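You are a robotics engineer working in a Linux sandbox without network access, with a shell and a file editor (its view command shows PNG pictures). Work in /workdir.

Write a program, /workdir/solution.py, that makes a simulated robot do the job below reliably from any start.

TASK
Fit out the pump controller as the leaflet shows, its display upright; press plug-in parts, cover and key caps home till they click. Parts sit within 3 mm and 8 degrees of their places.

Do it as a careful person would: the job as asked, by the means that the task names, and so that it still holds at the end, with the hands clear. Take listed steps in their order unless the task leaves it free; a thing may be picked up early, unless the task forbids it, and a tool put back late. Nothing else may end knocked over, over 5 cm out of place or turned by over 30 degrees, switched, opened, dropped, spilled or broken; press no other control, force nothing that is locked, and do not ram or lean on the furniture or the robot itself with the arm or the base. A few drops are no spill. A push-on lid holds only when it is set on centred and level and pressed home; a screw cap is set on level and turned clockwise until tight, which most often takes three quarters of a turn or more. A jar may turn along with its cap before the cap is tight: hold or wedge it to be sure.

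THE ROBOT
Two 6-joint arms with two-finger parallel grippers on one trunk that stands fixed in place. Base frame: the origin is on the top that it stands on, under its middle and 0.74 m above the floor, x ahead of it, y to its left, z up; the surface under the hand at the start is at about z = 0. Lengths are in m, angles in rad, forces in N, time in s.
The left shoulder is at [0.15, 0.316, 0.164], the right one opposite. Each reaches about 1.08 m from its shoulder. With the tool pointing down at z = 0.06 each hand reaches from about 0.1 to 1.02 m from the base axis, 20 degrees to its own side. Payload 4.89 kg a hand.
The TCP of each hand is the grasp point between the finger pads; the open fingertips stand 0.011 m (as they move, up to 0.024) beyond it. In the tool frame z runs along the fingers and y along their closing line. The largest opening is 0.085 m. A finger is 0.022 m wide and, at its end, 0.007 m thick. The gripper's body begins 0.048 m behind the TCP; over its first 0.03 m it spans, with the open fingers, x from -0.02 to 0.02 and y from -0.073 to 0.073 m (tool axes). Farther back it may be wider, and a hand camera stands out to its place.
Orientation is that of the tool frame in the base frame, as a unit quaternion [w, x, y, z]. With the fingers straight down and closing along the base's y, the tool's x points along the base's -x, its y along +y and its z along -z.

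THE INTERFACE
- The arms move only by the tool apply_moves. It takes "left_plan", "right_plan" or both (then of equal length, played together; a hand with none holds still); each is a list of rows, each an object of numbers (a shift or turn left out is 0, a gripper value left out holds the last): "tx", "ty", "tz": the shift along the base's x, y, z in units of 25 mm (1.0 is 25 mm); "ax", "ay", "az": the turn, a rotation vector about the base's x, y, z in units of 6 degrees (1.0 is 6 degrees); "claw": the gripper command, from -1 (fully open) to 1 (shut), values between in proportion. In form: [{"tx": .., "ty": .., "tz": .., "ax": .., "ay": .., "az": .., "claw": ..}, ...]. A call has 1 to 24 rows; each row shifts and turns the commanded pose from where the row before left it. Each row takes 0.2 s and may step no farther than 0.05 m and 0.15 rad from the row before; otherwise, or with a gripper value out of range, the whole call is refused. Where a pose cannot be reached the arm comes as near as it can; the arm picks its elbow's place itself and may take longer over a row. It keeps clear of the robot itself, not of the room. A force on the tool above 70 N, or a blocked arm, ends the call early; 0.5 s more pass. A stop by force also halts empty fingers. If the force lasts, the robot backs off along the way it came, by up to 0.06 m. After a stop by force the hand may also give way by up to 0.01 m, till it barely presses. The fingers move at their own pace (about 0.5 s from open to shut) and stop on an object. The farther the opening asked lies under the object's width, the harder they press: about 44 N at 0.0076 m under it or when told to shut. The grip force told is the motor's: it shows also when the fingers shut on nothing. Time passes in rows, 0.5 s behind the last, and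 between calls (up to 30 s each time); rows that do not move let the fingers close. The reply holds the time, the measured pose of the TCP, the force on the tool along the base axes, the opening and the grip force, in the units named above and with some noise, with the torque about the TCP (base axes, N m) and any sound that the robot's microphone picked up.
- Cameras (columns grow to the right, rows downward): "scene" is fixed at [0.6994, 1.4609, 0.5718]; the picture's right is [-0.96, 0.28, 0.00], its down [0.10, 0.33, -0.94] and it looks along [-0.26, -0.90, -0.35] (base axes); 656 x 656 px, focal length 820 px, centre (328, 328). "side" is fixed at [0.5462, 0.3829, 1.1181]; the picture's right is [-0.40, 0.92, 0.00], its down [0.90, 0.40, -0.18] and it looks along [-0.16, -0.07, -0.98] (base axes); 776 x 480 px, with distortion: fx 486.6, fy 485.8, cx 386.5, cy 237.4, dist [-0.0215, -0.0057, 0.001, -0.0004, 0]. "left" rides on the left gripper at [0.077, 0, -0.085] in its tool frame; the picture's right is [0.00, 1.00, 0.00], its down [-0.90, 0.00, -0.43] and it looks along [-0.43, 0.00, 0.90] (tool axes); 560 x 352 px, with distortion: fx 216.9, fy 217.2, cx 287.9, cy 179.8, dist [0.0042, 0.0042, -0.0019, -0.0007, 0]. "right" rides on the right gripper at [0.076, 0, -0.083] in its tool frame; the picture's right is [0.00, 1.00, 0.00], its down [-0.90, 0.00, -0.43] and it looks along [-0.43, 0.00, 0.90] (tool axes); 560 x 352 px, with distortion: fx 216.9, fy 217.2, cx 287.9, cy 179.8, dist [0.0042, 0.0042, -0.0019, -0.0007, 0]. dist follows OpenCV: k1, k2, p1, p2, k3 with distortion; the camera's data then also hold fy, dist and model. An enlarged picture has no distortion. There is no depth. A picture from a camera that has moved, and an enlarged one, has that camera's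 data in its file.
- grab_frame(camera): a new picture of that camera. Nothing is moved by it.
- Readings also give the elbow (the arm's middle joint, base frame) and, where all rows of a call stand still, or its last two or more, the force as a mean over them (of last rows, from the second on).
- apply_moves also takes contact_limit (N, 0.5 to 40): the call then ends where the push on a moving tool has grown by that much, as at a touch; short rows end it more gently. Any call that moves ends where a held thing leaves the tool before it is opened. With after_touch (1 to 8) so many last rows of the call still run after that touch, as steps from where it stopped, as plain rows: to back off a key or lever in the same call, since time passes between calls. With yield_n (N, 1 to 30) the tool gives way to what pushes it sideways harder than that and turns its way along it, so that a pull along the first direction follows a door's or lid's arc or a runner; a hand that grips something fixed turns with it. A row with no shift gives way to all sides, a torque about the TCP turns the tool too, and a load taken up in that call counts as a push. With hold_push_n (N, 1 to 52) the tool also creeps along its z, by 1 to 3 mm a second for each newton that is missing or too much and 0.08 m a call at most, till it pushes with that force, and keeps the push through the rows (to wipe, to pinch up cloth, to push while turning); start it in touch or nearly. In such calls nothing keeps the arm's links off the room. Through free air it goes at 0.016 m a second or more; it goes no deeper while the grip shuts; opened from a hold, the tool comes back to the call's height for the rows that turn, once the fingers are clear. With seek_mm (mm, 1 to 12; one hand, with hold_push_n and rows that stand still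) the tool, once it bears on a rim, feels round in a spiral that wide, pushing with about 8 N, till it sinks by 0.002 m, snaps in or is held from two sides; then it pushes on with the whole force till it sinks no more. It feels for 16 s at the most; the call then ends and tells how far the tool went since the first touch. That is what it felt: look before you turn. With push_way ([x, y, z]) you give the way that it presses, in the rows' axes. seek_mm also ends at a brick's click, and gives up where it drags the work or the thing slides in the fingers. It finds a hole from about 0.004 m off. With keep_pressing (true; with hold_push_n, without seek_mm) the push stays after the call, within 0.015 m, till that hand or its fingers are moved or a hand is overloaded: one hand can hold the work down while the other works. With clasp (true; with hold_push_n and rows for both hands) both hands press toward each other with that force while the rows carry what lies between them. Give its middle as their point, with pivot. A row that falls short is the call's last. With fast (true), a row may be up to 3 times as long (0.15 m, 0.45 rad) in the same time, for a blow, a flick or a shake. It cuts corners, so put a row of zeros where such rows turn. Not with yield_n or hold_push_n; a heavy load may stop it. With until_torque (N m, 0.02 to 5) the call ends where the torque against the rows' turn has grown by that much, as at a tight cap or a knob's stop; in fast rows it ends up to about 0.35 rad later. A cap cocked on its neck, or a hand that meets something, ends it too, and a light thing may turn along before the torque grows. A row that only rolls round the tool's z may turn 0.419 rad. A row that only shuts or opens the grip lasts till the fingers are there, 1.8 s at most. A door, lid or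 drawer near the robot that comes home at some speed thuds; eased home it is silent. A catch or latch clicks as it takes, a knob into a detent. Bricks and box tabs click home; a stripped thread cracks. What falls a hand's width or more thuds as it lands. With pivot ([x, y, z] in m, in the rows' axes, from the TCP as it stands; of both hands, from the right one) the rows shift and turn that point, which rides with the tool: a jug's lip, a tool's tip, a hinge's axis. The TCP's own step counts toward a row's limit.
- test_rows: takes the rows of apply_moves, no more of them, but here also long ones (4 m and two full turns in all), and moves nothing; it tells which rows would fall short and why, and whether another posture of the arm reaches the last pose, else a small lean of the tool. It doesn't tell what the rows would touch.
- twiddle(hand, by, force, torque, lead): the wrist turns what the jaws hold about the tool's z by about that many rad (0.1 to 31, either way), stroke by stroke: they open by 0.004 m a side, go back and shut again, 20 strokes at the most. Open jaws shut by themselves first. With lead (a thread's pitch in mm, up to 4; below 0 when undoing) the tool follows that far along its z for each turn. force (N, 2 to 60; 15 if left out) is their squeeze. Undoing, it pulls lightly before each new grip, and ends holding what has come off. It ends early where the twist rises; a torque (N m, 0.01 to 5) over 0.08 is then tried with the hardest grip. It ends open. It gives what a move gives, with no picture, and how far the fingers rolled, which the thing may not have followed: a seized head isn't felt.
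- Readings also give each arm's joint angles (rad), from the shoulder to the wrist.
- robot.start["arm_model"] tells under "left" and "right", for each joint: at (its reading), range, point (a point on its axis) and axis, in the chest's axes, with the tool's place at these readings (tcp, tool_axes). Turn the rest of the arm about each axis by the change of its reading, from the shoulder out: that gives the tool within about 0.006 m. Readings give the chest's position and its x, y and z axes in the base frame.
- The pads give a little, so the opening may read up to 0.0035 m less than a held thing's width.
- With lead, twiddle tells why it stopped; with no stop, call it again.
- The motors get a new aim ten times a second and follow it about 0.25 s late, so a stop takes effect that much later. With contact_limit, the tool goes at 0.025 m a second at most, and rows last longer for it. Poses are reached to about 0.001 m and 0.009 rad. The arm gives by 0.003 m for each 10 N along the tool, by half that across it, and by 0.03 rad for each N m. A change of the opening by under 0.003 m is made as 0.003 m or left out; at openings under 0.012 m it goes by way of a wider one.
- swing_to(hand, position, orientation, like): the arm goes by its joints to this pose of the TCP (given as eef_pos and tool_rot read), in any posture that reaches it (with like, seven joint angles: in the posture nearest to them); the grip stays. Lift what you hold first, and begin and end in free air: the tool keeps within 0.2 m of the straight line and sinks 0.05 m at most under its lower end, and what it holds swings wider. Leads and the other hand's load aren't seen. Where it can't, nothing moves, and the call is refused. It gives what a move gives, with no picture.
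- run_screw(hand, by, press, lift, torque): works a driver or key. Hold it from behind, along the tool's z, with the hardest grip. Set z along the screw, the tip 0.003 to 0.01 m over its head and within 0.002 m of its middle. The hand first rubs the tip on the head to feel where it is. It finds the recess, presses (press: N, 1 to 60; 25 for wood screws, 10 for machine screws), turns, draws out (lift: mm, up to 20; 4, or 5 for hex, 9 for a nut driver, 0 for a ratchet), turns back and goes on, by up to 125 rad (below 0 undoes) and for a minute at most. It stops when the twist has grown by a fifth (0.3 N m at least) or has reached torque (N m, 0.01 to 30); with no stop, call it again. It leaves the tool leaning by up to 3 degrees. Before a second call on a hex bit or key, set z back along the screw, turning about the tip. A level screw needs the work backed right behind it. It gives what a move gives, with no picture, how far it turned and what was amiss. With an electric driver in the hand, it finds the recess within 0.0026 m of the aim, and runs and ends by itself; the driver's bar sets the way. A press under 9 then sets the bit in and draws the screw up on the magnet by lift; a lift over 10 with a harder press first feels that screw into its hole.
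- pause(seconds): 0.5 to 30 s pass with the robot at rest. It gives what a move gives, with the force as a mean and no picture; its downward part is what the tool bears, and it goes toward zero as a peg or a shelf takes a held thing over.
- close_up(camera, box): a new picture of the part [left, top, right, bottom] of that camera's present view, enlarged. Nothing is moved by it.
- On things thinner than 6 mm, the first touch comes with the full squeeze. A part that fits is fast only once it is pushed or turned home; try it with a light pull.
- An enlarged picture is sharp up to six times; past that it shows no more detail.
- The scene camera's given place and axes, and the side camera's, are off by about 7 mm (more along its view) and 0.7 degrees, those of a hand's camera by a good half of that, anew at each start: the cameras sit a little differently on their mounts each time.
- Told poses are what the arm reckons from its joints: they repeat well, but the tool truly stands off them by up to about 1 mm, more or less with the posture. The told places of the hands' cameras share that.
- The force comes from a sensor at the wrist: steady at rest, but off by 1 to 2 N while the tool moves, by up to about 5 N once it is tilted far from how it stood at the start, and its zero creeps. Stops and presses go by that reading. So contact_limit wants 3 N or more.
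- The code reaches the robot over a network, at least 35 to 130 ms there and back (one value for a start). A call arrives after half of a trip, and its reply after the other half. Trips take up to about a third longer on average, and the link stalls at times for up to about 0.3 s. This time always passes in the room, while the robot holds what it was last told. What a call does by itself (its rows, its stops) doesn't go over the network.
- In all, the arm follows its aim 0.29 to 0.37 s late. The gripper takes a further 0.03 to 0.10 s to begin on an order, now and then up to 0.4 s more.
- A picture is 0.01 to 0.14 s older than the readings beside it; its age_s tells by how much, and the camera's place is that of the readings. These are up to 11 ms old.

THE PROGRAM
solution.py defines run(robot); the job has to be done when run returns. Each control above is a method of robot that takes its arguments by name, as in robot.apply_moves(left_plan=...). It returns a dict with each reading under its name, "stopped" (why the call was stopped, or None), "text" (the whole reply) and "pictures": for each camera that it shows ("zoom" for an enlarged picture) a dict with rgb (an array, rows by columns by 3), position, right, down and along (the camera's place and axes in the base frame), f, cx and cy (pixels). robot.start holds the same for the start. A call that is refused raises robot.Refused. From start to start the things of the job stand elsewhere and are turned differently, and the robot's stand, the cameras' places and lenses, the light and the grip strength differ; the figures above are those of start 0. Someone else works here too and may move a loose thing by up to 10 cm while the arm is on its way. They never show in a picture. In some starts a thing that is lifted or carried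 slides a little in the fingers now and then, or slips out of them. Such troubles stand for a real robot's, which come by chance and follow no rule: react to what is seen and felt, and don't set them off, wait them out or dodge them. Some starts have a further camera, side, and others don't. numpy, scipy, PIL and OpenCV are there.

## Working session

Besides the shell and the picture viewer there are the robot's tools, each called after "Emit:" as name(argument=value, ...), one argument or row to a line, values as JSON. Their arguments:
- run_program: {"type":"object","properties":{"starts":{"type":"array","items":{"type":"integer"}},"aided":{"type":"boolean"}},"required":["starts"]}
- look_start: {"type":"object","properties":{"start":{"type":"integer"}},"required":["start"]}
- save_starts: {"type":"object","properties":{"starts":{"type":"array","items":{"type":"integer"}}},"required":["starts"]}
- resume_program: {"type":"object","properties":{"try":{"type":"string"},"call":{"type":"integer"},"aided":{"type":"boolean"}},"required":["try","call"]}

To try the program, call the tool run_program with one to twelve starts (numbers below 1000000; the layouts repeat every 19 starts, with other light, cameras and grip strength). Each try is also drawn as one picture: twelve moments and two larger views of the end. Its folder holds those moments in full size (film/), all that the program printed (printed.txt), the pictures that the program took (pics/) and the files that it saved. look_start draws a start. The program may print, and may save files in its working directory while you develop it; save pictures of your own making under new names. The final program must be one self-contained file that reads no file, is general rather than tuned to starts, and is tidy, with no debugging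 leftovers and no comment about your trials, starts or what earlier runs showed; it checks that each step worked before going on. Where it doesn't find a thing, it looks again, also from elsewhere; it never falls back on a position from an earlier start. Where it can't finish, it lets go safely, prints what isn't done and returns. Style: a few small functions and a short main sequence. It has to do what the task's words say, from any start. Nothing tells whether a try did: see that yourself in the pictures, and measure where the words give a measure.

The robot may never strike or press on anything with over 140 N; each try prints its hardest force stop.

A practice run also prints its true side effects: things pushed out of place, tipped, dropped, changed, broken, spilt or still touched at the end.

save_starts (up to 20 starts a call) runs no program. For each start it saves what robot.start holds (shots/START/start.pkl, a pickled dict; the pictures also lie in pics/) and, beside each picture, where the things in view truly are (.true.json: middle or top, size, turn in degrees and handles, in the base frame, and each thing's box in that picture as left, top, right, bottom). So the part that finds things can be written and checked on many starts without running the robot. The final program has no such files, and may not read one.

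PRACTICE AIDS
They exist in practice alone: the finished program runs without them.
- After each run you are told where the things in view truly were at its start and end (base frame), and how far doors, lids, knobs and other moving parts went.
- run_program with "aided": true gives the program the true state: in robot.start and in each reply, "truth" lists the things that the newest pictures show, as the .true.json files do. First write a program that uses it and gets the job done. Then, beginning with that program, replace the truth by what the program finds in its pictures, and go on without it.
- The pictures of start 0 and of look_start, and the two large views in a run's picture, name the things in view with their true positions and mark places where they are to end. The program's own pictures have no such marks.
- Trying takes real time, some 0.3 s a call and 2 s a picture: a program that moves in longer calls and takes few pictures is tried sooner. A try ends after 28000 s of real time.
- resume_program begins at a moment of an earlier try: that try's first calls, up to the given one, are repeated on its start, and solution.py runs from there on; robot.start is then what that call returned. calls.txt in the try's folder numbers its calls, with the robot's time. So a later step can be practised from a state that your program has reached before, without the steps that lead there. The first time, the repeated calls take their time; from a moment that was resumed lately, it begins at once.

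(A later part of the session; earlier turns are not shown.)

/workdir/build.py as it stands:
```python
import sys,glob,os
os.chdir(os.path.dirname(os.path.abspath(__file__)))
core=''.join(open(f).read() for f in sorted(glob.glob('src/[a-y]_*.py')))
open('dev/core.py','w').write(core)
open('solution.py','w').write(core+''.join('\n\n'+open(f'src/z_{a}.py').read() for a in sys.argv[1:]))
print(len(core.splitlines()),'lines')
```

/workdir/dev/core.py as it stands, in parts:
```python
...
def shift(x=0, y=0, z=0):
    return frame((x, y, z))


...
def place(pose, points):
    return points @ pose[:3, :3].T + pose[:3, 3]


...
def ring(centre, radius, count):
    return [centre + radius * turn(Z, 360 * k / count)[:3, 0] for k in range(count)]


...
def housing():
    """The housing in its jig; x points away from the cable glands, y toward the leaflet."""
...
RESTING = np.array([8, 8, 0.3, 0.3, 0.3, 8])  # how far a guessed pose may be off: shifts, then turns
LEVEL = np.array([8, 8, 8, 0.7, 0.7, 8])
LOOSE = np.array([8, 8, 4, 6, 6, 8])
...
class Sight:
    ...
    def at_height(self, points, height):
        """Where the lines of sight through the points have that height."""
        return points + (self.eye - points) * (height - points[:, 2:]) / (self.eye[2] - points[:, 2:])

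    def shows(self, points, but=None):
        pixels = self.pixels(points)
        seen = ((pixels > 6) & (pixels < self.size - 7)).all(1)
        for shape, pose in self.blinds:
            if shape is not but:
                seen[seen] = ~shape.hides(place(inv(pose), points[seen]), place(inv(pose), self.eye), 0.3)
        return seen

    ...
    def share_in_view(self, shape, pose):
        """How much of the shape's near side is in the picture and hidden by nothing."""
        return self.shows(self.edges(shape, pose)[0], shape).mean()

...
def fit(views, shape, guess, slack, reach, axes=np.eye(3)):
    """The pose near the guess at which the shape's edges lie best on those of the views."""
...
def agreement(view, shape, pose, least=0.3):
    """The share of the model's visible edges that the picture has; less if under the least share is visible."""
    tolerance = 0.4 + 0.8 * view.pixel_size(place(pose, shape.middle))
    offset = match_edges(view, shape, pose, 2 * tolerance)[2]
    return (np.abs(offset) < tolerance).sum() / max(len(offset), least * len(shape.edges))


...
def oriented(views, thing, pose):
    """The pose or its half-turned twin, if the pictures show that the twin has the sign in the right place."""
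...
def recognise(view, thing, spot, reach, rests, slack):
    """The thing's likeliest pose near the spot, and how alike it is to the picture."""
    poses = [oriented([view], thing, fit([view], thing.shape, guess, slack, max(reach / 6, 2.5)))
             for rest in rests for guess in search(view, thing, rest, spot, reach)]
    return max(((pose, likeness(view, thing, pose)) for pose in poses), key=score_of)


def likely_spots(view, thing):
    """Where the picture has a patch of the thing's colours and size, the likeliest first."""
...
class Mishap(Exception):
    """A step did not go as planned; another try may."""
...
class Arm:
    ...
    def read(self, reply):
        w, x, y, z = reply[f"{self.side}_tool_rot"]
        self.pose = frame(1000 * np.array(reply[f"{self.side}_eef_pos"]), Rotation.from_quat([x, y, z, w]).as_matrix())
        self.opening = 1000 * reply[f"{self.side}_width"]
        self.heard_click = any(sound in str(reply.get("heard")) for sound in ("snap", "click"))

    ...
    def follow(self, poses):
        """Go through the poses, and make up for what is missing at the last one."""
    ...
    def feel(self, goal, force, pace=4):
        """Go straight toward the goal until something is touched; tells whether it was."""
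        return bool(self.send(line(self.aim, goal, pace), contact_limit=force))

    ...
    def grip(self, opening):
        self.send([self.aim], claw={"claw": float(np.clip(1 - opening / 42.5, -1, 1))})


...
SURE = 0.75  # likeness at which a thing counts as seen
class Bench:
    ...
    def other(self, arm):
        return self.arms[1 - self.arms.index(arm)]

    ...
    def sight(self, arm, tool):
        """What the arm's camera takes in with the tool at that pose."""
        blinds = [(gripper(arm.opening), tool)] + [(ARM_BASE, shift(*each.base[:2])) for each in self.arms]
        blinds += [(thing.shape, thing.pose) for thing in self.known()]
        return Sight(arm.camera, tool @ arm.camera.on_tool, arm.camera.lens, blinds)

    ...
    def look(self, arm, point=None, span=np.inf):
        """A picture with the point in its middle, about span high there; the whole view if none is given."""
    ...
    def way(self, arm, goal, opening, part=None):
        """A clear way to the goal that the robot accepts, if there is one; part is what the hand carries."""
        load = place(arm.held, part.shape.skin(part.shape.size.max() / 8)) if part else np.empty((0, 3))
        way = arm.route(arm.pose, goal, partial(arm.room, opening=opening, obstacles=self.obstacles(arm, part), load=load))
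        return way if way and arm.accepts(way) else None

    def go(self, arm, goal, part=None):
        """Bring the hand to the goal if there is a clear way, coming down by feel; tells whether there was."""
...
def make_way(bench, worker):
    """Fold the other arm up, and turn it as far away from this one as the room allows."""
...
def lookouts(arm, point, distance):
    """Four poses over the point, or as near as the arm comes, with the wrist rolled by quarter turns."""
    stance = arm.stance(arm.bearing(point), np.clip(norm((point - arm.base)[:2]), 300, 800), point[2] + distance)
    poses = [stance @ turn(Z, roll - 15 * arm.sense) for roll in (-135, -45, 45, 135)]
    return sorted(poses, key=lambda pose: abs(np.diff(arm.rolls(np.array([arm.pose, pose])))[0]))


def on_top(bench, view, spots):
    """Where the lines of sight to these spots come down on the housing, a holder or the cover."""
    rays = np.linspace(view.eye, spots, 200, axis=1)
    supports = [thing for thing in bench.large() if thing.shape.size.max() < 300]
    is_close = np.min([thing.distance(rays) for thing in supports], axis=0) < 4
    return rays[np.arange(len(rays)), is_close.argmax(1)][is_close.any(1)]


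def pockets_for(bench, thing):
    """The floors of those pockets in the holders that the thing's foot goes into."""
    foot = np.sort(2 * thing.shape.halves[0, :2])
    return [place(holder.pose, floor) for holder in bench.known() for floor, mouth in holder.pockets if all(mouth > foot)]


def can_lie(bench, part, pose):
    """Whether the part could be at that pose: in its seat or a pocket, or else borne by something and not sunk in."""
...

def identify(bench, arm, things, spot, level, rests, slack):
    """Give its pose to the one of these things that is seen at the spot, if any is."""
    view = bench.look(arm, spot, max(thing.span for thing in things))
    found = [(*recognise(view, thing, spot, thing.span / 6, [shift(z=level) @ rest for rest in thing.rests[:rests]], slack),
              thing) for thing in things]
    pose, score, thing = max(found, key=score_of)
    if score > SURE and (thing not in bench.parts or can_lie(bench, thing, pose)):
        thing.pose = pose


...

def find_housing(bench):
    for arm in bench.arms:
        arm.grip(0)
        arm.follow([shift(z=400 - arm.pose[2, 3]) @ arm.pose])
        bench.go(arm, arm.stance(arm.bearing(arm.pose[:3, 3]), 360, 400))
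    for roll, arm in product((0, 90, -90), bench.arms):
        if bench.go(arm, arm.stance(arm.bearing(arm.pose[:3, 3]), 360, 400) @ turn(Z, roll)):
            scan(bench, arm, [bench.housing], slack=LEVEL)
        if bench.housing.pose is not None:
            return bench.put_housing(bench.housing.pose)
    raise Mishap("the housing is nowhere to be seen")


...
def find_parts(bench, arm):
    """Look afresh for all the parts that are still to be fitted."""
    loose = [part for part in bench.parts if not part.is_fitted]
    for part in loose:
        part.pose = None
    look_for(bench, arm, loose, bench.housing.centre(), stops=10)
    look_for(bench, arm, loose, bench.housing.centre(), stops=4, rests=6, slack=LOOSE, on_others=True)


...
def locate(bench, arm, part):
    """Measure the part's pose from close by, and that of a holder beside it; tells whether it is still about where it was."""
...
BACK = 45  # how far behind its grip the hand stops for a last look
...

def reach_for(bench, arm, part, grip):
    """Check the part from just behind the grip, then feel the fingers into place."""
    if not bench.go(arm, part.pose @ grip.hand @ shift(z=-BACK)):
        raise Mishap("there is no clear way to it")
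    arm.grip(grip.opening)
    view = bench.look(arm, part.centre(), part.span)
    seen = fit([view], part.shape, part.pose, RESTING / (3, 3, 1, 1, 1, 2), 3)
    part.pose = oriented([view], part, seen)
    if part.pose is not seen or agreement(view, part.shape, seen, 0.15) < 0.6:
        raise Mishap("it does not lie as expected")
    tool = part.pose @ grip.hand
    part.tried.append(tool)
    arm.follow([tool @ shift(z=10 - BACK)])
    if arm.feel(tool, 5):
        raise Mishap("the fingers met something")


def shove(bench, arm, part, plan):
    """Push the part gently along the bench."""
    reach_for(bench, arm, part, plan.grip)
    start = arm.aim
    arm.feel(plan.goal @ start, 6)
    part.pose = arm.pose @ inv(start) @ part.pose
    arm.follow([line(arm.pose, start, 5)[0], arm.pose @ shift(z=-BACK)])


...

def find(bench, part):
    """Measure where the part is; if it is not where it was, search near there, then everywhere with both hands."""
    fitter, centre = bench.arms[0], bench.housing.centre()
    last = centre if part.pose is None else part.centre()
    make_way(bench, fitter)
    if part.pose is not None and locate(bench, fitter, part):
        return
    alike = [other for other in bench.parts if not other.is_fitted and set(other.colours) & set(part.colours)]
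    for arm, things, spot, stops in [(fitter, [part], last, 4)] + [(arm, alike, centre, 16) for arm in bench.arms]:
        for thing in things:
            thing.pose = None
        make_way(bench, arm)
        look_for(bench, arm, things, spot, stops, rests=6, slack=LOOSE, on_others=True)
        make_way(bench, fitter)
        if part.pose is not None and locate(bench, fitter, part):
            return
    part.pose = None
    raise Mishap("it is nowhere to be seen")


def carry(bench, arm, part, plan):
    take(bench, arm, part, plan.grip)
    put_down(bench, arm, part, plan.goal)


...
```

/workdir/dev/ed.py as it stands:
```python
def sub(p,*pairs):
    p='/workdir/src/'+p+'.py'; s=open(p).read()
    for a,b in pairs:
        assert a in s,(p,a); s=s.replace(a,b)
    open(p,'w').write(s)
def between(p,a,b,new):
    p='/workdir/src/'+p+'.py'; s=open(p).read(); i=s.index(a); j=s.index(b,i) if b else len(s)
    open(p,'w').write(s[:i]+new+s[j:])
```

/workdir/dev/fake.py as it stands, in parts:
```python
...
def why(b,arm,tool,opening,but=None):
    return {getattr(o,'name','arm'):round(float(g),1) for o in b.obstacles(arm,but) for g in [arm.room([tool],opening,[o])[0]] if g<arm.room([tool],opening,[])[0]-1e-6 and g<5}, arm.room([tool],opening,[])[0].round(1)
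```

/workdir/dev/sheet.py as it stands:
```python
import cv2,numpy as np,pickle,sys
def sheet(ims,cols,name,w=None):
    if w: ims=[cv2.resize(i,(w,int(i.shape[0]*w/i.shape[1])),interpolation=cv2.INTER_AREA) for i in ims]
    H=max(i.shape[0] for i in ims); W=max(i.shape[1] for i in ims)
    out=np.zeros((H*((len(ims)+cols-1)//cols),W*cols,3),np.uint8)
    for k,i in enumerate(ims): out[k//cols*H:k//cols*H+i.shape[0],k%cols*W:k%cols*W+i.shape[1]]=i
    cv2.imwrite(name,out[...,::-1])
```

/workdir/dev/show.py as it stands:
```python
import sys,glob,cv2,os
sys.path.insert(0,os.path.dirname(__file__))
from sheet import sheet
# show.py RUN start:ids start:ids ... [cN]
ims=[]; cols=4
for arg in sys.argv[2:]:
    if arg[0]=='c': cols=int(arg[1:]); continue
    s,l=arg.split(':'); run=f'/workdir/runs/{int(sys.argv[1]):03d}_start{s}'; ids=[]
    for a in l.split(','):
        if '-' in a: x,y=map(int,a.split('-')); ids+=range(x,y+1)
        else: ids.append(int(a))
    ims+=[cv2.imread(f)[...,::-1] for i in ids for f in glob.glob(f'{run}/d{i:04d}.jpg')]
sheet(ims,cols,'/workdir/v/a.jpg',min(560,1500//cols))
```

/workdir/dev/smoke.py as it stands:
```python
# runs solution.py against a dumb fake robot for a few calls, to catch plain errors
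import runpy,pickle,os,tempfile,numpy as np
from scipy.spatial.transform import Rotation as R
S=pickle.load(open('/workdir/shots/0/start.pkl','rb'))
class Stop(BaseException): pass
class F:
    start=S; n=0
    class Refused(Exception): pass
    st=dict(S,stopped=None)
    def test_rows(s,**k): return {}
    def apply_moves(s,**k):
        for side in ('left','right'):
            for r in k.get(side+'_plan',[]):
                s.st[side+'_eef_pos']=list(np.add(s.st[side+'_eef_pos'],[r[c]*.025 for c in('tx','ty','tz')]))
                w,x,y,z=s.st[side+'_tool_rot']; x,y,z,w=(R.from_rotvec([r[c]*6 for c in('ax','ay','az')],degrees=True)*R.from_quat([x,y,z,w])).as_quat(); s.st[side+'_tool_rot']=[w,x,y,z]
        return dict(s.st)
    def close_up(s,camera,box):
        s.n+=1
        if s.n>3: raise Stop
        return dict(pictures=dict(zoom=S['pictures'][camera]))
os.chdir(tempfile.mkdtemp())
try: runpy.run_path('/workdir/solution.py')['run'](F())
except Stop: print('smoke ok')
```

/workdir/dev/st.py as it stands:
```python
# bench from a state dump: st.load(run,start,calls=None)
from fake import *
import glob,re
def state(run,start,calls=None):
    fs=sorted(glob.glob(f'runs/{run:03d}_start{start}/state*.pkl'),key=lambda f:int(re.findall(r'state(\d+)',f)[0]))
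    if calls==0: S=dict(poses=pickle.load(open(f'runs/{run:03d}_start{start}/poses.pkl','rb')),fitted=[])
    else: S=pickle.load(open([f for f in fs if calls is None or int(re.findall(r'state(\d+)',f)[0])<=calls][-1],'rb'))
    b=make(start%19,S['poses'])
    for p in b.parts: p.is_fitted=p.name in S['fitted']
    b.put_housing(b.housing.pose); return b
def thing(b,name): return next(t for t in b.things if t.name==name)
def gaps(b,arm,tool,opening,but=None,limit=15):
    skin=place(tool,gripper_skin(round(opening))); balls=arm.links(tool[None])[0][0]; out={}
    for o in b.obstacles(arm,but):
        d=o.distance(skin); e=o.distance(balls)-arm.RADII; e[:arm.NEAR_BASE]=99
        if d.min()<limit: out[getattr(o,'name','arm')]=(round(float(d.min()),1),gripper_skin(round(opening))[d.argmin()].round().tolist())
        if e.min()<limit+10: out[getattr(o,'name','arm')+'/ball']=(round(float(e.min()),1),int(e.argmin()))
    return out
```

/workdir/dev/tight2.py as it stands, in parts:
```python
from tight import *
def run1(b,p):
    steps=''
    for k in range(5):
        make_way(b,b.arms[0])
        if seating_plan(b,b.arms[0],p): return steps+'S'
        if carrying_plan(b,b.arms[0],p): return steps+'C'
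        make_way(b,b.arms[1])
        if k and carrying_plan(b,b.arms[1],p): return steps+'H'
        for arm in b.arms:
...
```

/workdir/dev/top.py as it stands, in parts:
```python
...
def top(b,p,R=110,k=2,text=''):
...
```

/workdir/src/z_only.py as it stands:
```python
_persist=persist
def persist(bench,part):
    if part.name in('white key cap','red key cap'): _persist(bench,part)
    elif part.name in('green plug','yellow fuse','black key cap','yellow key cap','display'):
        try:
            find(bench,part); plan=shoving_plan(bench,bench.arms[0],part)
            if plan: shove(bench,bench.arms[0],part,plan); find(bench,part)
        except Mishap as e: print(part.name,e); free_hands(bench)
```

```bash
cd /workdir && for s in 8 1 9; do echo == $s; grep -E "shove|shoving|MISHAP|locate|SURVEY|take|DONE|send" runs/021_start$s/log.txt | cut -c1-215; done
```

```text
== 8
[174|143] SURVEY missing []
[185|150] locate green plug left True ['#50', '#51'] [0.91, 1.0] (529.1,214.0,7.0) +x off=0.0 yaw=-54.4 moved [-0.4, -0.6, 0.0] [-0.0, 0.0, 0.2]
[185|152] shoving_plan green plug left True 2.0s
[196|157] MISHAP in shove it does not lie as expected
[205|165] locate yellow fuse left True ['#52', '#53'] [0.93, 0.81] (268.6,304.0,6.0) +x off=0.0 yaw=-154.2 moved [-0.1, 0.4, 0.0] [-0.0, 0.0, 0.0]
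[218|172] MISHAP in shove it does not lie as expected
[227|180] locate display left True ['#54', '#55'] [0.98, 0.99] (486.5,157.9,0.0) +z off=0.0 yaw=-12.5 moved [0.1, 0.1, 0.0] [-0.0, 0.0, -0.0]
[227|182] shoving_plan display left True 5.0s
[241|187] MISHAP in shove it does not lie as expected
[254|196] locate black key cap left True ['#56', '#57'] [0.96, 0.83] (135.2,-18.9,6.0) +x off=0.0 yaw=-126.8 moved [-0.8, 1.3, -0.0] [0.0, -0.0, 0.0]
[275|207]   send {'contact_limit': 6} stopped:  the force on the tool changed by as much as  heard: None F [0.4, -0.7, 1.3]  []
[276|208] shove black key cap left [45.  0.] tool (176.6,-31.6,67.1) -z off=30.2 yaw=-0.1 went [43.9, -2.1, -0.8] [0.1, 0.2, -0.1]
[285|215] locate black key cap left False ['#58', '#59'] [0.22, 0.23] (179.1,-21.0,5.2) +x off=0.2 yaw=-126.9 moved [0.0, 0.0, 0.0] [0.0, 0.0, 0.0]
[343|253] locate black key cap left False ['#83', '#84'] [0.47, 0.44] (397.6,184.6,32.5) +x off=0.8 yaw=-134.7 moved [0.0, 0.0, 0.0] [0.0, 0.0, 0.0]
[421|299] locate black key cap left False ['#110', '#111'] [0.33, 0.4] (443.5,239.7,34.2) +x off=0.5 yaw=-44.6 moved [0.0, 0.0, 0.0] [0.0, 0.0, 0.0]
[436|308] locate white key cap left True ['#112', '#113'] [0.97, 0.97] (341.8,98.1,6.0) +x off=0.0 yaw=173.1 moved [-0.5, 0.2, -0.0] [-0.0, -0.0, -0.6]
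[454|320] take white key cap left #114 a=0.96 seen [0.1, -0.1, 0.1] [-0.0, -0.0, 0.2] width 12.5/12/24 tool (313.8,100.1,57.7) -z off=34.5 yaw=172.7 held [0.1, 0.0, 2.4] [0.2, -0.2, -0.1]
[469|327]   send {'contact_limit': 3} stopped:  the force on the tool changed by as much as  heard: None F [0.4, -2.7, 1.1] part in housing (250.0,19.8,0.1) +z off=0.2 yaw=-165.3 []
[481|336] locate white key cap left True ['#116', '#117'] [0.81, 0.93] (243.4,38.5,0.0) +z off=0.0 yaw=-45.4 moved [-0.8, -0.3, -0.1] [0.2, -0.1, -105.2]
[497|347] take white key cap left #118 a=0.88 seen [-0.2, 0.5, 0.0] [0.0, 0.0, -0.0] width 12.5/12/24 tool (242.7,38.9,68.4) -z off=0.3 yaw=134.6 held [-0.0, 0.0, -0.3] [-0.2, -0.2, -0.1]
[504|354]   send {'contact_limit': 5} stopped: the force on the tool changed by as much as w heard: None F [-0.1, -0.6, 1.1] part in housing (57.2,-33.8,45.1) +z off=0.3 yaw=119.7 []
[506|355]   send {'hold_push_n': 33, 'seek_mm': 3} stopped:  it sank and bears again, or is held from two heard: snap F [-0.1, -0.1, 1.5] part in housing (57.4,-33.9,44.0) +z off=0.3 yaw=119.6 [[-0.0001, 0.0002, -0.
[509|359] DONE white key cap cpu 118
[516|366] locate yellow key cap left True ['#123', '#124'] [0.7, 0.96] (461.0,49.3,6.0) +x off=0.0 yaw=145.5 moved [20.4, -14.4, -0.0] [-0.0, -0.0, -179.8]
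[534|377] shove yellow key cap left [45.  0.] tool (470.6,57.0,71.8) -z off=0.2 yaw=179.9 went [46.5, 0.2, -0.2] [0.2, 0.0, -0.1]
[541|384] locate yellow key cap left True ['#125', '#126'] [0.92, 0.96] (486.6,42.2,6.0) +x off=0.0 yaw=90.1 moved [-20.9, -7.3, 0.2] [-0.2, 0.1, -55.3]
[559|392] locate red key cap left True ['#127', '#128'] [0.97, 0.97] (75.5,64.9,6.0) +x off=0.0 yaw=-24.4 moved [-0.1, 0.5, -0.0] [-0.0, -0.0, -0.1]
[594|404] take red key cap left #129 a=0.97 seen [-0.2, 0.8, 0.0] [0.0, 0.0, -0.3] width 25.5/26/31 tool (88.0,57.1,54.5) -z off=17.4 yaw=-114.6 held [-0.4, -0.0, 0.3] [-0.1, 0.1, 0.1]
[607|411]   send {'contact_limit': 3} stopped:  the force on the tool changed by as much as  heard: None F [0.6, 0.1, 0.2] part in housing (146.6,11.6,5.5) +x off=14.7 yaw=15.3 []
[620|421] locate red key cap left True ['#131', '#132'] [1.0, 1.0] (312.2,117.6,6.0) +x off=15.0 yaw=-119.5 moved [0.7, -0.4, 0.5] [-0.3, -0.1, 0.2]
[633|432] take red key cap left #133 a=0.94 seen [0.6, 0.4, 0.1] [0.0, -0.0, 0.2] width 12.2/12/24 tool (300.7,96.1,52.8) -z off=35.2 yaw=-119.7 held [-0.2, 0.1, -0.6] [-0.1, 0.2, -0.3]
[653|440]   send {'contact_limit': 3} stopped:  the force on the tool changed by as much as  heard: None F [-1.7, -0.5, 1.0] part in housing (159.7,-13.7,-0.7) +z off=0.4 yaw=45.1 []
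[664|449] locate red key cap left True ['#135', '#136'] [0.94, 0.91] (284.6,126.5,0.0) +z off=0.0 yaw=-89.2 moved [0.3, -0.1, 0.7] [-0.0, -0.4, 0.7]
[676|460] take red key cap left #137 a=0.91 seen [-0.0, 0.2, 0.0] [0.0, 0.0, -0.0] width 12.5/12/24 tool (282.1,127.4,70.2) -z off=0.1 yaw=150.8 held [-1.3, 0.0, 1.1] [-0.1, 0.0, 0.0]
[698|468]   send {'hold_push_n': 33, 'seek_mm': 3} stopped:  it sank and bears again, or is held from two heard: snap F [-1.2, -1.3, 1.9] part in housing (21.4,-34.1,41.6) +z off=1.7 yaw=60.3 [[0.001, -0.0011, -0.00
[701|472] DONE red key cap cpu 153
== 1
[264|240] SURVEY missing []
[277|247] locate green plug left True ['#114', '#115'] [0.95, 0.91] (409.8,371.6,7.0) +x off=0.0 yaw=-160.1 moved [1.0, -0.4, 0.0] [0.0, -0.0, 0.6]
[277|249] shoving_plan green plug left True 3.4s
[296|258] shove green plug left [-39.  22.] tool (408.3,412.8,65.4) -z off=30.0 yaw=-120.3 went [-37.6, 23.4, -1.5] [-0.2, -0.1, -0.2]
[304|265] locate green plug left False ['#116', '#117'] [0.21, 0.14] (372.2,395.0,5.5) +x off=0.2 yaw=-160.3 moved [0.0, 0.0, 0.0] [0.0, 0.0, 0.0]
[320|276] locate green plug left True ['#120', '#121'] [0.95, 0.92] (385.0,378.6,7.0) -x off=0.0 yaw=-161.3 moved [-0.9, -0.0, 2.1] [-0.6, 0.6, -0.6]
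[329|283] locate yellow fuse left True ['#122', '#123'] [0.98, 0.96] (629.5,278.4,6.0) +x off=0.0 yaw=171.4 moved [1.1, -1.3, 0.0] [-0.0, -0.0, -0.8]
[347|295] shove yellow fuse left [45.  0.] tool (635.0,276.2,72.0) -z off=0.1 yaw=-179.7 went [45.6, -0.4, -0.3] [0.1, 0.0, 0.3]
[356|302] locate yellow fuse left True ['#124', '#125'] [0.92, 0.9] (671.1,282.4,6.0) +x off=0.0 yaw=-177.8 moved [-4.0, 4.4, 0.3] [-0.1, -0.0, 10.5]
[364|309] locate display left True ['#126', '#127'] [1.0, 0.99] (495.7,129.0,0.0) +z off=0.0 yaw=-132.1 moved [0.1, -0.4, 0.0] [0.0, -0.0, -0.6]
[364|311] shoving_plan display left True 2.8s
[377|316] MISHAP in shove it does not lie as expected
[386|324] locate black key cap left True ['#128', '#129'] [0.76, 0.51] (112.8,285.3,6.0) -y off=0.0 yaw=33.5 moved [-0.1, 1.5, -0.0] [74.6, 50.4, -0.9]
[386|328] shoving_plan black key cap left True 2.4s
[404|336]   send {'contact_limit': 6} stopped: the force on the tool changed by as much as w heard: None F [0.8, 1.4, 1.1]  []
[406|337] shove black key cap left [ 0. 45.] tool (124.5,253.4,68.6) -z off=29.8 yaw=90.8 went [-0.2, 16.0, 0.1] [-0.2, 0.3, 1.1]
[414|344] locate black key cap left True ['#130', '#131'] [0.51, 0.71] (111.9,290.2,6.0) +x off=0.0 yaw=34.9 moved [-0.8, -11.1, -0.1] [-73.8, -51.5, 0.5]
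[424|351] locate white key cap left False ['#132', '#133'] [0.29, 0.34] (388.5,115.4,30.6) -z off=2.7 yaw=172.4 moved [0.0, 0.0, 0.0] [0.0, 0.0, 0.0]
[453|382] locate white key cap left True ['#154', '#155'] [0.84, 0.88] (171.8,-0.9,4.2) +z off=3.9 yaw=97.3 moved [-2.5, -0.6, -1.0] [1.9, 3.2, 44.7]
[472|393] take white key cap left #156 a=0.82 seen [-0.1, 0.0, 0.0] [-0.0, -0.0, 0.1] width 12.5/12/24 tool (177.3,2.1,72.8) -z off=3.7 yaw=127.4 held [0.3, -0.0, -0.0] [0.1, -0.1, -0.0]
[479|400]   send {'contact_limit': 5} stopped: the force on the tool changed by as much as w heard: None F [-0.3, 0.5, 0.5] part in housing (56.6,-33.7,50.8) +z off=0.3 yaw=-90.1 []
[482|401]   send {'hold_push_n': 33, 'seek_mm': 3} stopped:  it sank and bears again, or is held from two heard: snap F [-1.0, 0.2, 1.6] part in housing (57.0,-34.1,44.0) +z off=1.0 yaw=-90.1 [[-0.0001, 0.0003, -0.0
[484|405] DONE white key cap cpu 86
[496|413] locate yellow key cap left True ['#161', '#162'] [0.99, 0.96] (381.3,69.0,6.0) +x off=0.0 yaw=12.8 moved [-0.2, 0.4, -0.0] [-0.0, 0.0, 0.1]
[496|415] shoving_plan yellow key cap left True 2.4s
[509|421] MISHAP in shove it does not lie as expected
[530|431] locate red key cap left True ['#163', '#164'] [0.75, 0.58] (144.6,266.8,6.0) +x off=0.0 yaw=-33.8 moved [2.9, -0.5, -0.0] [-0.0, -0.0, -0.1]
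[552|443] take red key cap left #165 a=0.93 seen [-1.0, 0.5, 0.0] [-0.0, -0.0, -0.0] width 12.5/12/24 tool (161.0,255.9,56.5) -z off=19.9 yaw=146.3 held [0.5, 0.0, 1.1] [0.1, 0.1, 0.1]
[564|450]   send {'contact_limit': 3} stopped:  the force on the tool changed by as much as  heard: None F [-0.7, 0.1, -0.4] part in housing (157.1,29.6,6.1) +x off=0.3 yaw=105.1 []
[578|459] locate red key cap left True ['#167', '#168'] [0.97, 0.84] (313.7,96.1,6.0) +x off=0.0 yaw=-31.5 moved [-2.3, -2.5, -0.1] [-0.2, 0.3, -1.4]
[593|470] take red key cap left #169 a=0.96 seen [0.4, -0.4, 0.0] [0.0, 0.0, 0.7] width 12.0/12/24 tool (334.8,81.4,53.9) +x off=44.9 yaw=149.4 held [-1.3, -0.0, 0.0] [-0.0, 0.0, -0.3]
[607|477]   send {'contact_limit': 3} stopped:  the force on the tool changed by as much as  heard: None F [2.1, 1.6, 3.5] part in housing (154.8,41.5,0.0) +z off=0.3 yaw=14.9 []
[619|486] locate red key cap left True ['#171', '#172'] [0.86, 0.93] (325.3,91.8,0.0) +z off=0.0 yaw=-118.8 moved [-0.8, -0.0, -0.0] [0.3, 0.1, 1.4]
[633|497] take red key cap left #173 a=0.90 seen [0.0, -0.4, 0.0] [0.0, 0.0, -0.1] width 12.0/12/24 tool (324.1,91.2,69.8) -z off=0.2 yaw=151.0 held [-0.4, -0.0, 0.3] [0.2, -0.0, -0.1]
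[641|504]   send {'contact_limit': 5} stopped: the force on the tool changed by as much as w heard: None F [0.1, 0.2, 1.6] part in housing (21.9,-34.0,45.2) +z off=0.2 yaw=30.0 []
[643|505]   send {'hold_push_n': 33, 'seek_mm': 3} stopped:  it sank and bears again, or is held from two heard: snap F [-0.2, 1.0, 1.4] part in housing (21.5,-33.7,44.0) +z off=0.1 yaw=30.1 [[0.0003, 0.0, -0.001]]
[646|509] DONE red key cap cpu 99
== 9
[213|175] SURVEY missing []
[224|183] locate green plug left True ['#72', '#73'] [0.94, 0.95] (345.4,382.3,7.0) +x off=0.0 yaw=67.7 moved [0.9, 0.3, 0.0] [0.0, -0.0, -0.6]
[232|190] MISHAP in shove it does not lie as expected
[242|198] locate yellow fuse left True ['#74', '#75'] [0.9, 0.97] (612.4,169.7,6.0) +x off=0.0 yaw=159.6 moved [0.1, 0.4, 0.0] [0.0, -0.0, -0.2]
[251|205] MISHAP in shove it does not lie as expected
[262|213] locate display left True ['#76', '#77'] [0.86, 0.95] (121.2,169.0,0.0) +z off=0.0 yaw=-95.0 moved [0.1, 0.3, 0.0] [0.0, 0.0, 0.0]
[273|220] MISHAP in shove it does not lie as expected
[288|229] locate black key cap left True ['#78', '#79'] [0.93, 0.89] (152.1,-95.0,6.0) +x off=0.0 yaw=-139.3 moved [0.2, 1.6, -0.0] [0.0, -0.0, 0.5]
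[298|236] MISHAP in shove it does not lie as expected
[311|244] locate white key cap left True ['#80', '#81'] [0.93, 0.98] (277.7,203.8,6.0) +x off=0.0 yaw=-83.2 moved [-3.0, 25.5, -0.0] [0.0, -0.0, -179.9]
[325|255] take white key cap left #82 a=0.96 seen [0.4, 0.6, 0.1] [0.0, -0.0, -0.6] width 12.4/12/17 tool (283.3,173.5,52.3) -z off=34.6 yaw=-83.2 held [-0.9, 0.0, -0.3] [-0.4, -0.2, 0.3]
[339|262]   send {'contact_limit': 3} stopped:  the force on the tool changed by as much as  heard: None F [1.0, 0.9, 2.0] part in housing (171.5,81.5,0.9) +z off=0.0 yaw=135.6 []
[350|271] locate white key cap left True ['#84', '#85'] [0.9, 0.94] (345.0,51.7,0.0) +z off=0.0 yaw=8.0 moved [2.2, 1.5, -0.9] [0.0, -0.0, 7.5]
[364|282] take white key cap left #86 a=0.93 seen [0.1, -0.0, 0.0] [0.0, 0.0, 0.1] width 12.4/12/24 tool (344.0,52.9,68.4) -z off=0.0 yaw=142.7 held [-0.6, 0.0, -0.4] [-0.0, 0.0, -0.4]
[372|289]   send {'contact_limit': 5} stopped: the force on the tool changed by as much as w heard: None F [0.2, 0.6, 0.9] part in housing (56.7,-34.4,45.3) +z off=0.3 yaw=164.9 []
[376|290]   send {'hold_push_n': 33, 'seek_mm': 3} stopped:  it sank and bears again, or is held from two heard: snap F [-0.3, 1.2, 1.8] part in housing (55.9,-32.9,44.2) +z off=0.6 yaw=164.9 [[0.0016, -0.001, -0.00
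[379|294] DONE white key cap cpu 55
[390|301] locate yellow key cap left True ['#91', '#92'] [0.99, 0.81] (328.3,297.5,6.0) +x off=0.0 yaw=161.1 moved [-0.0, -0.2, -0.0] [-0.0, -0.0, 0.0]
[407|312] shove yellow key cap left [43. 12.] tool (332.3,306.9,72.8) -z off=0.1 yaw=-165.7 went [43.3, 12.2, 0.0] [-0.0, 0.2, -0.7]
[417|319] locate yellow key cap left True ['#93', '#94'] [0.98, 0.94] (353.4,297.3,6.0) +x off=0.0 yaw=105.5 moved [-18.1, -12.3, -0.0] [-0.1, -0.2, -54.9]
[430|327] locate red key cap left True ['#95', '#96'] [1.0, 0.99] (577.9,242.0,6.0) +x off=0.0 yaw=141.6 moved [-0.3, 0.0, -0.0] [-0.0, -0.0, 0.2]
[445|338] take red key cap left #97 a=0.96 seen [0.4, 0.2, 0.1] [-0.0, -0.0, -0.1] width 12.4/12/24 tool (556.8,256.9,55.7) -z off=34.8 yaw=141.4 held [0.2, 0.0, 1.0] [0.2, -0.2, -0.1]
[459|345]   send {'contact_limit': 3} stopped:  the force on the tool changed by as much as  heard: None F [-1.9, 3.8, 2.9] part in housing (69.0,144.6,-0.8) +z off=0.3 yaw=45.1 []
[470|354] locate red key cap left True ['#99', '#100'] [0.94, 0.93] (461.7,77.8,0.0) +z off=0.0 yaw=0.4 moved [1.3, -0.2, 0.8] [-0.2, -0.1, 90.4]
[485|365] take red key cap left #101 a=0.88 seen [-0.2, -0.0, 0.0] [0.0, 0.0, 0.1] width 12.4/12/24 tool (462.4,77.4,69.3) -z off=0.2 yaw=150.5 held [0.7, -0.0, 0.2] [0.1, 0.2, -0.0]
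[492|372]   send {'contact_limit': 5} stopped: the force on the tool changed by as much as w heard: None F [0.1, 0.8, 0.6] part in housing (21.0,-33.5,45.6) +z off=0.2 yaw=150.0 []
[497|373]   send {'hold_push_n': 33, 'seek_mm': 3} stopped:  it sank and bears again, or is held from two heard: snap F [0.7, 0.3, 1.4] part in housing (20.8,-33.6,31.1) +z off=0.2 yaw=149.3 [[-0.0002, 0.0002, -0.01
[500|377] DONE red key cap cpu 63
```

```bash
cd /workdir && python3 dev/show.py 21 8:58,59,125,126 1:128-133,154,155 c4; sed -n '/shove black/,/locate white/p' runs/021_start8/log.txt | cut -c1-170 | head -60; grep -n "white key cap" runs/021_start1/log.txt | grep OK | cut -c1-200
```

```text
[276|208] shove black key cap left [45.  0.] tool (176.6,-31.6,67.1) -z off=30.2 yaw=-0.1 went [43.9, -2.1, -0.8] [0.1, 0.2, -0.1]
[285|215] locate black key cap left False ['#58', '#59'] [0.22, 0.23] (179.1,-21.0,5.2) +x off=0.2 yaw=-126.9 moved [0.0, 0.0, 0.0] [0.0, 0.0, 0.0]
[292|218] wide #60 left (406.5,229.5,298.5) -z off=0.2 yaw=-148.6
[292|219] identify #61 OK [('display', 0.99), ('capacitor', 0.54), ('black relay', 0.49), ('black key cap', 0.49)] (488.1,157.6,-2.6) +z off=0.7 yaw=-12.7 3.8s
[292|220] identify #62 OK [('black relay', 0.99), ('capacitor', 0.41), ('black key cap', 0.35)] (601.0,264.9,4.4) +x off=0.9 yaw=-140.3 2.4s
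[292|221] identify #63 no [('capacitor', 0.48), ('black key cap', 0.37)] (451.8,-75.5,43.0) +x off=1.0 yaw=-141.5 1.0s
[292|222] identify #64 no [('black key cap', 0.68), ('capacitor', 0.57)] (363.8,7.4,34.8) +x off=0.0 yaw=128.6 1.3s
[292|223] identify #65 no [('capacitor', 0.54), ('black key cap', 0.37)] (336.8,177.0,38.9) +x off=2.2 yaw=134.9 1.0s
[292|224] identify #66 no [('capacitor', 0.6), ('black key cap', 0.56)] (399.0,267.9,41.7) +x off=0.2 yaw=51.0 1.3s
[292|225] identify #67 no [('capacitor', 0.45), ('black key cap', 0.29)] (427.0,20.1,14.3) +x off=0.5 yaw=62.0 1.2s
[292|226] identify #68 no [('capacitor', 0.38), ('black key cap', 0.35)] (266.5,285.6,53.8) -z off=5.7 yaw=158.0 1.0s
[292|227] identify #69 no [('capacitor', 0.55), ('black key cap', 0.44)] (619.1,277.8,-0.8) +z off=1.4 yaw=74.8 1.2s
[292|228] identify #70 no [('capacitor', 0.64), ('black key cap', 0.45)] (342.3,162.0,12.6) +z off=1.5 yaw=-150.7 1.1s
[292|229] identify #71 no [('black key cap', 0.47), ('capacitor', 0.31)] (460.9,380.3,10.9) +z off=1.1 yaw=-172.5 1.0s
[292|230] identify #72 no [('black key cap', 0.68), ('capacitor', 0.48)] (348.3,263.9,18.2) +x off=3.3 yaw=41.1 1.1s
[292|231] identify #73 no [('black key cap', 0.68), ('capacitor', 0.54)] (476.1,261.3,30.3) +x off=1.1 yaw=46.1 1.3s
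[315|234] wide #74 left (406.0,229.8,298.1) -z off=0.3 yaw=-59.1
[315|235] identify #75 no [('black key cap', 0.7), ('capacitor', 0.38)] (167.5,-34.4,5.8) +x off=0.1 yaw=-125.6 1.2s
[315|236] identify #76 no [('capacitor', 0.62), ('black key cap', 0.56)] (366.3,34.6,84.5) -z off=2.9 yaw=-172.7 1.4s
[315|237] identify #77 OK [('black key cap', 0.79), ('capacitor', 0.62)] (397.6,184.6,32.5) +x off=0.8 yaw=-134.7 1.2s
[315|238] identify #78 no [('capacitor', 0.54)] (404.3,267.2,41.6) +x off=0.6 yaw=52.9 0.8s
[315|239] identify #79 no [('capacitor', 0.58)] (341.2,201.0,70.6) -z off=1.3 yaw=-149.9 0.8s
[315|240] identify #80 no [('capacitor', 0.34)] (187.3,60.3,59.3) -z off=3.3 yaw=165.1 0.7s
[328|244] wide #81 left (405.1,229.0,298.3) -z off=0.1 yaw=121.1
[328|245] identify #82 OK [('capacitor', 0.93)] (219.0,-118.6,0.4) +z off=0.2 yaw=-67.6 0.9s
[343|253] locate black key cap left False ['#83', '#84'] [0.47, 0.44] (397.6,184.6,32.5) +x off=0.8 yaw=-134.7 moved [0.0, 0.0, 0.0] [0.0, 0.0, 0.0]
[356|259] wide #85 right (407.4,229.8,300.6) -z off=0.3 yaw=-88.1
[356|260] identify #86 no [('capacitor', 0.66), ('black relay', 0.58), ('display', 0.49), ('black key cap', 0.41)] (568.4,243.7,54.1) -z off=3.6 yaw=104.5 3.4s
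[356|261] identify #87 OK [('black relay', 0.85), ('display', 0.82), ('capacitor', 0.56), ('black key cap', 0.47)] (481.0,140.8,0.5) +z off=1.1 yaw=77.2 3.6s
[356|262] identify #88 no [('display', 0.53), ('capacitor', 0.41), ('black key cap', 0.32)] (615.3,377.9,35.6) +y off=3.5 yaw=-44.8 1.7s
[356|263] identify #89 no [('black key cap', 0.72), ('display', 0.35), ('capacitor', 0.21)] (582.6,432.9,16.4) +x off=0.6 yaw=-45.5 1.8s
[356|264] identify #90 no [('display', 0.69), ('black key cap', 0.43), ('capacitor', 0.42)] (552.1,314.2,34.1) -y off=3.0 yaw=-45.0 1.9s
[356|265] identify #91 OK [('black key cap', 0.82), ('capacitor', 0.65), ('display', 0.47)] (443.5,239.7,34.2) +x off=0.5 yaw=-44.6 2.5s
[356|266] identify #92 no [('display', 0.43), ('capacitor', 0.24)] (616.0,426.1,20.8) +x off=3.8 yaw=-135.3 1.5s
[356|267] identify #93 no [('display', 0.5), ('capacitor', 0.34)] (212.0,145.6,20.8) -x off=4.9 yaw=-30.7 1.5s
[356|268] identify #94 no [('capacitor', 0.48), ('display', 0.45)] (193.0,69.0,59.0) -z off=1.6 yaw=120.0 1.6s
[356|269] identify #95 no [('capacitor', 0.69), ('display', 0.5)] (568.3,243.8,54.1) -z off=3.7 yaw=-68.3 1.6s
[356|270] identify #96 OK [('display', 0.79), ('capacitor', 0.59)] (485.9,158.1,-1.2) +z off=0.4 yaw=-13.0 1.8s
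[356|271] identify #97 no [('capacitor', 0.6)] (401.8,267.7,40.4) +x off=0.7 yaw=52.0 0.6s
[356|272] identify #98 no [('capacitor', 0.6)] (360.0,182.6,29.4) +x off=2.0 yaw=139.6 0.6s
[356|273] identify #99 no [('capacitor', 0.68)] (383.5,178.8,71.6) -z off=1.5 yaw=-164.6 0.6s
[356|274] identify #100 no [('capacitor', 0.6)] (471.0,239.4,82.4) -z off=4.0 yaw=-118.3 0.8s
[356|275] identify #101 no [('capacitor', 0.45)] (192.7,69.2,59.2) -z off=1.5 yaw=120.1 0.6s
[388|278] wide #102 right (408.2,230.0,301.0) -z off=0.3 yaw=-177.9
[388|279] identify #103 no [('capacitor', 0.54)] (357.0,24.7,43.4) +x off=1.5 yaw=-143.5 0.7s
[388|280] identify #104 no [('capacitor', 0.46)] (450.5,-73.0,42.7) +x off=0.9 yaw=-149.8 0.6s
[388|281] identify #105 no [('capacitor', 0.3)] (390.7,-108.9,44.0) +x off=0.6 yaw=-128.3 0.6s
[388|282] identify #106 no [('capacitor', 0.55)] (283.0,-7.3,42.7) +x off=0.6 yaw=-44.6 0.7s
[398|286] wide #107 right (407.4,230.6,301.7) -z off=0.2 yaw=2.2
[398|287] identify #108 no [('capacitor', 0.64)] (223.1,-112.8,13.6) +x off=1.3 yaw=-127.5 0.7s
[398|288] identify #109 OK [('capacitor', 0.94)] (219.0,-118.0,0.8) +z off=0.2 yaw=37.5 0.9s
[421|299] locate black key cap left False ['#110', '#111'] [0.33, 0.4] (443.5,239.7,34.2) +x off=0.5 yaw=-44.6 moved [0.0, 0.0, 0.0] [0.0, 0.0, 0.0]
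[436|308] locate white key cap left True ['#112', '#113'] [0.97, 0.97] (341.8,98.1,6.0) +x off=0.0 yaw=173.1 moved [-0.5, 0.2, -0.0] [-0.0, -0.0, -0.6]
41:[183|141] identify #39 OK [('black relay', 0.78), ('white key cap', 0.48), ('grey plug', 0.45), ('capacitor', 0.42), ('black key cap', 0.39)] (607.1,201.1,7.0) +x off=0.0 yaw=173.0 1.6s
42:[183|142] identify #40 OK [('capacitor', 0.89), ('grey plug', 0.5), ('black key cap', 0.46), ('white key cap', 0.46)] (244.5,189.5,-0.0) +z off=0.0 yaw=104.6 1.3s
48:[183|148] identify #46 OK [('grey plug', 0.91), ('white key cap', 0.51)] (208.1,266.9,7.0) +x off=0.0 yaw=-69.0 0.8s
115:[264|240] identify #113 OK [('white key cap', 0.81)] (388.5,115.4,30.6) -z off=2.7 yaw=172.4 0.6s
156:[439|375] identify #153 OK [('white key cap', 0.96)] (174.3,-0.3,5.2) +z off=2.0 yaw=52.5 0.5s
```

View /workdir/v/a.jpg

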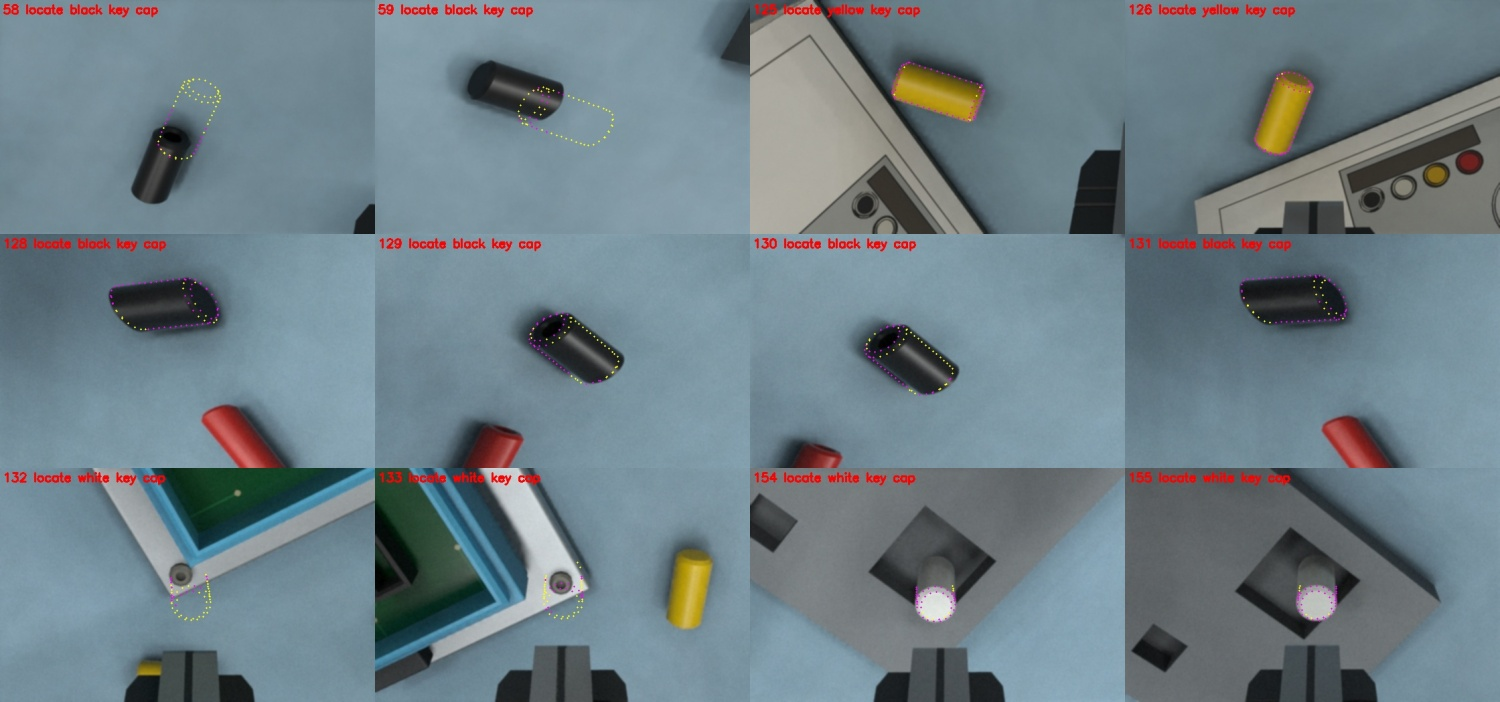

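```bash
cd /workdir && python3 - <<'E'
import sys; sys.path.insert(0,'dev')
from ed import *
between('e_bench','def identify(','def find_housing(','''def identify(bench, arm, things, spot, level, anywhere):
    """Give its pose to the one of these things that is seen at the spot, if any is."""
    view, found = bench.look(arm, spot, max(thing.span for thing in things)), []
    for thing in things:
        rests = [shift(z=level) @ rest for rest in (thing.rests if anywhere else thing.rests[:2])]
        slack = LOOSE if anywhere else LEVEL if thing is bench.housing else RESTING
        found.append((*recognise(view, thing, spot, thing.span / 6, rests, slack), thing))
    pose, score, thing = max(found, key=score_of)
    if score > SURE and (thing not in bench.parts or can_lie(bench, thing, pose)):
        thing.pose = pose


def scan(bench, arm, things, anywhere=False):
    """Look for the things from where the hand is; anywhere: also in odd poses, in pockets and on top of other things."""
    wide = bench.look(arm)
    for thing in sorted(things, key=lambda thing: (-thing.shape.size.prod(), "grey" in thing.colours)):
        wide.blinds = bench.sight(arm, arm.pose).blinds
        spots = likely_spots(wide, thing)
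        is_bare = wide.shows(wide.at_height(spots, 3))
        places = [(spot, 0) for spot in spots[is_bare][:4]]
        if anywhere:
            places += [(floor + 12 * Z, floor[2]) for floor in pockets_for(bench, thing) if wide.shows(floor[None] + 20 * Z)]
            places += [(spot, spot[2] - 6) for spot in on_top(bench, wide, spots[~is_bare])[:4]]
        for spot, level in places:
            rivals = [other for other in things if other.pose is None and set(other.colours) & set(thing.colours)
                      and 0.5 < other.span / thing.span < 2]
            if thing.pose is None:
                identify(bench, arm, rivals, spot, level, anywhere)


def look_for(bench, arm, things, centre, stops=16, anywhere=False):
    """Scan from over the centre, then from places round it, until none of the things is missing."""
    centre = centre * (1, 1, 0)
    stands = lookouts(arm, centre, 300)
    stands += [lookouts(arm, point, 300)[k] for k in (0, 2) for point in ring(centre, 230, 6)]
    for stand in stands:
        missing = [thing for thing in things if thing.pose is None]
        if missing and stops and bench.go(arm, stand):
            stops -= 1
            scan(bench, arm, missing, anywhere)
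            for thing in missing:
                if anywhere and thing.pose is not None and not locate(bench, arm, thing):
                    thing.pose = None


''')
sub('e_bench',('scan(bench, arm, [bench.housing], slack=LEVEL)','scan(bench, arm, [bench.housing])'),
('stops=4, rests=6, slack=LOOSE, on_others=True)','stops=4, anywhere=True)'))
between('f_job','def find(','def carry(','''def find(bench, part):
    """Measure where the part is; if it is not where it was, search near there, then everywhere with both hands."""
    fitter, centre = bench.arms[0], bench.housing.centre()
    last = centre if part.pose is None else part.centre()
    make_way(bench, fitter)
    if part.pose is not None and locate(bench, fitter, part):
        return
    alike = [other for other in bench.parts if not other.is_fitted and set(other.colours) & set(part.colours)]
    for arm, things, spot, stops in [(fitter, [part], last, 4)] + [(arm, alike, centre, 16) for arm in bench.arms]:
        for thing in things:
            thing.pose = None
        make_way(bench, arm)
        look_for(bench, arm, things, spot, stops, anywhere=True)
        if part.pose is not None:
            return make_way(bench, fitter)
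    raise Mishap("it is nowhere to be seen")


''')
between('f_job','def reach_for(','def shove(','''def last_look(bench, arm, part):
    """Correct the part's pose from where the hand is, unless it is hidden from there."""
    view = bench.look(arm, part.centre(), part.span)
    if view.share_in_view(part.shape, part.pose) > 0.4:
        seen = fit([view], part.shape, part.pose, RESTING / (3, 3, 1, 1, 1, 2), 3)
        part.pose = oriented([view], part, seen)
        if part.pose is not seen or agreement(view, part.shape, seen, 0.15) < 0.6:
            raise Mishap("it does not lie as expected")


def reach_for(bench, arm, part, grip):
    """Stop just behind the grip for a last look, then feel the fingers into place."""
    if not bench.go(arm, part.pose @ grip.hand @ shift(z=-BACK)):
        raise Mishap("there is no clear way to it")
    arm.grip(grip.opening)
    last_look(bench, arm, part)
    tool = part.pose @ grip.hand
    part.tried.append(tool)
    arm.follow([tool @ shift(z=10 - BACK)])
    if arm.feel(tool, 5):
        raise Mishap("the fingers met something")


''')
E
cat > dev/h5.py <<'E'
from st import *
b=state(21,8,0); arm=b.arms[0]
for c in ([179,-21,0],[150,100,0],[100,280,0]):
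  c=np.array(c,float); thing(b,'black key cap').pose=None
  print([b.way(arm,s,0) is not None for s in lookouts(arm,c,300)],[why(b,arm,s,0) for s in lookouts(arm,c,300)])
E
python3 build.py dev only; python3 dev/h5.py
```

```text
1531 lines
[True, True, False, True] [({'mast': 1.4}, np.float64(63.2)), ({'mast': 1.4}, np.float64(63.2)), ({'mast': -0.3}, np.float64(63.2)), ({'mast': 1.4}, np.float64(63.2))]
[True, True, True, True] [({}, np.float64(63.0)), ({}, np.float64(63.0)), ({}, np.float64(63.0)), ({}, np.float64(63.0))]
[True, True, True, True] [({}, np.float64(63.0)), ({}, np.float64(63.0)), ({}, np.float64(63.0)), ({}, np.float64(63.0))]
```

```bash
cd /workdir && python3 build.py dev && python3 dev/smoke.py
cat > dev/check.py <<'E'
# summary of a run: mishaps and stops by start
import sys,glob,re,collections
for d in sorted(glob.glob(f'/workdir/runs/{int(sys.argv[1]):03d}_start*'),key=lambda d:int(d.split('start')[1])):
    L=open(d+'/printed.txt').read().splitlines()
    c=collections.Counter(re.sub(r'stopped in row \d+ \((\w+) hand\): ',r'',l).split(';')[0] for l in L)
    print(d.split('_')[1],'|',' | '.join((f'{n}x ' if n>1 else '')+l for l,n in c.items()))
E
```

```text
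1531 lines
end 0.0 14 1
smoke ok
```

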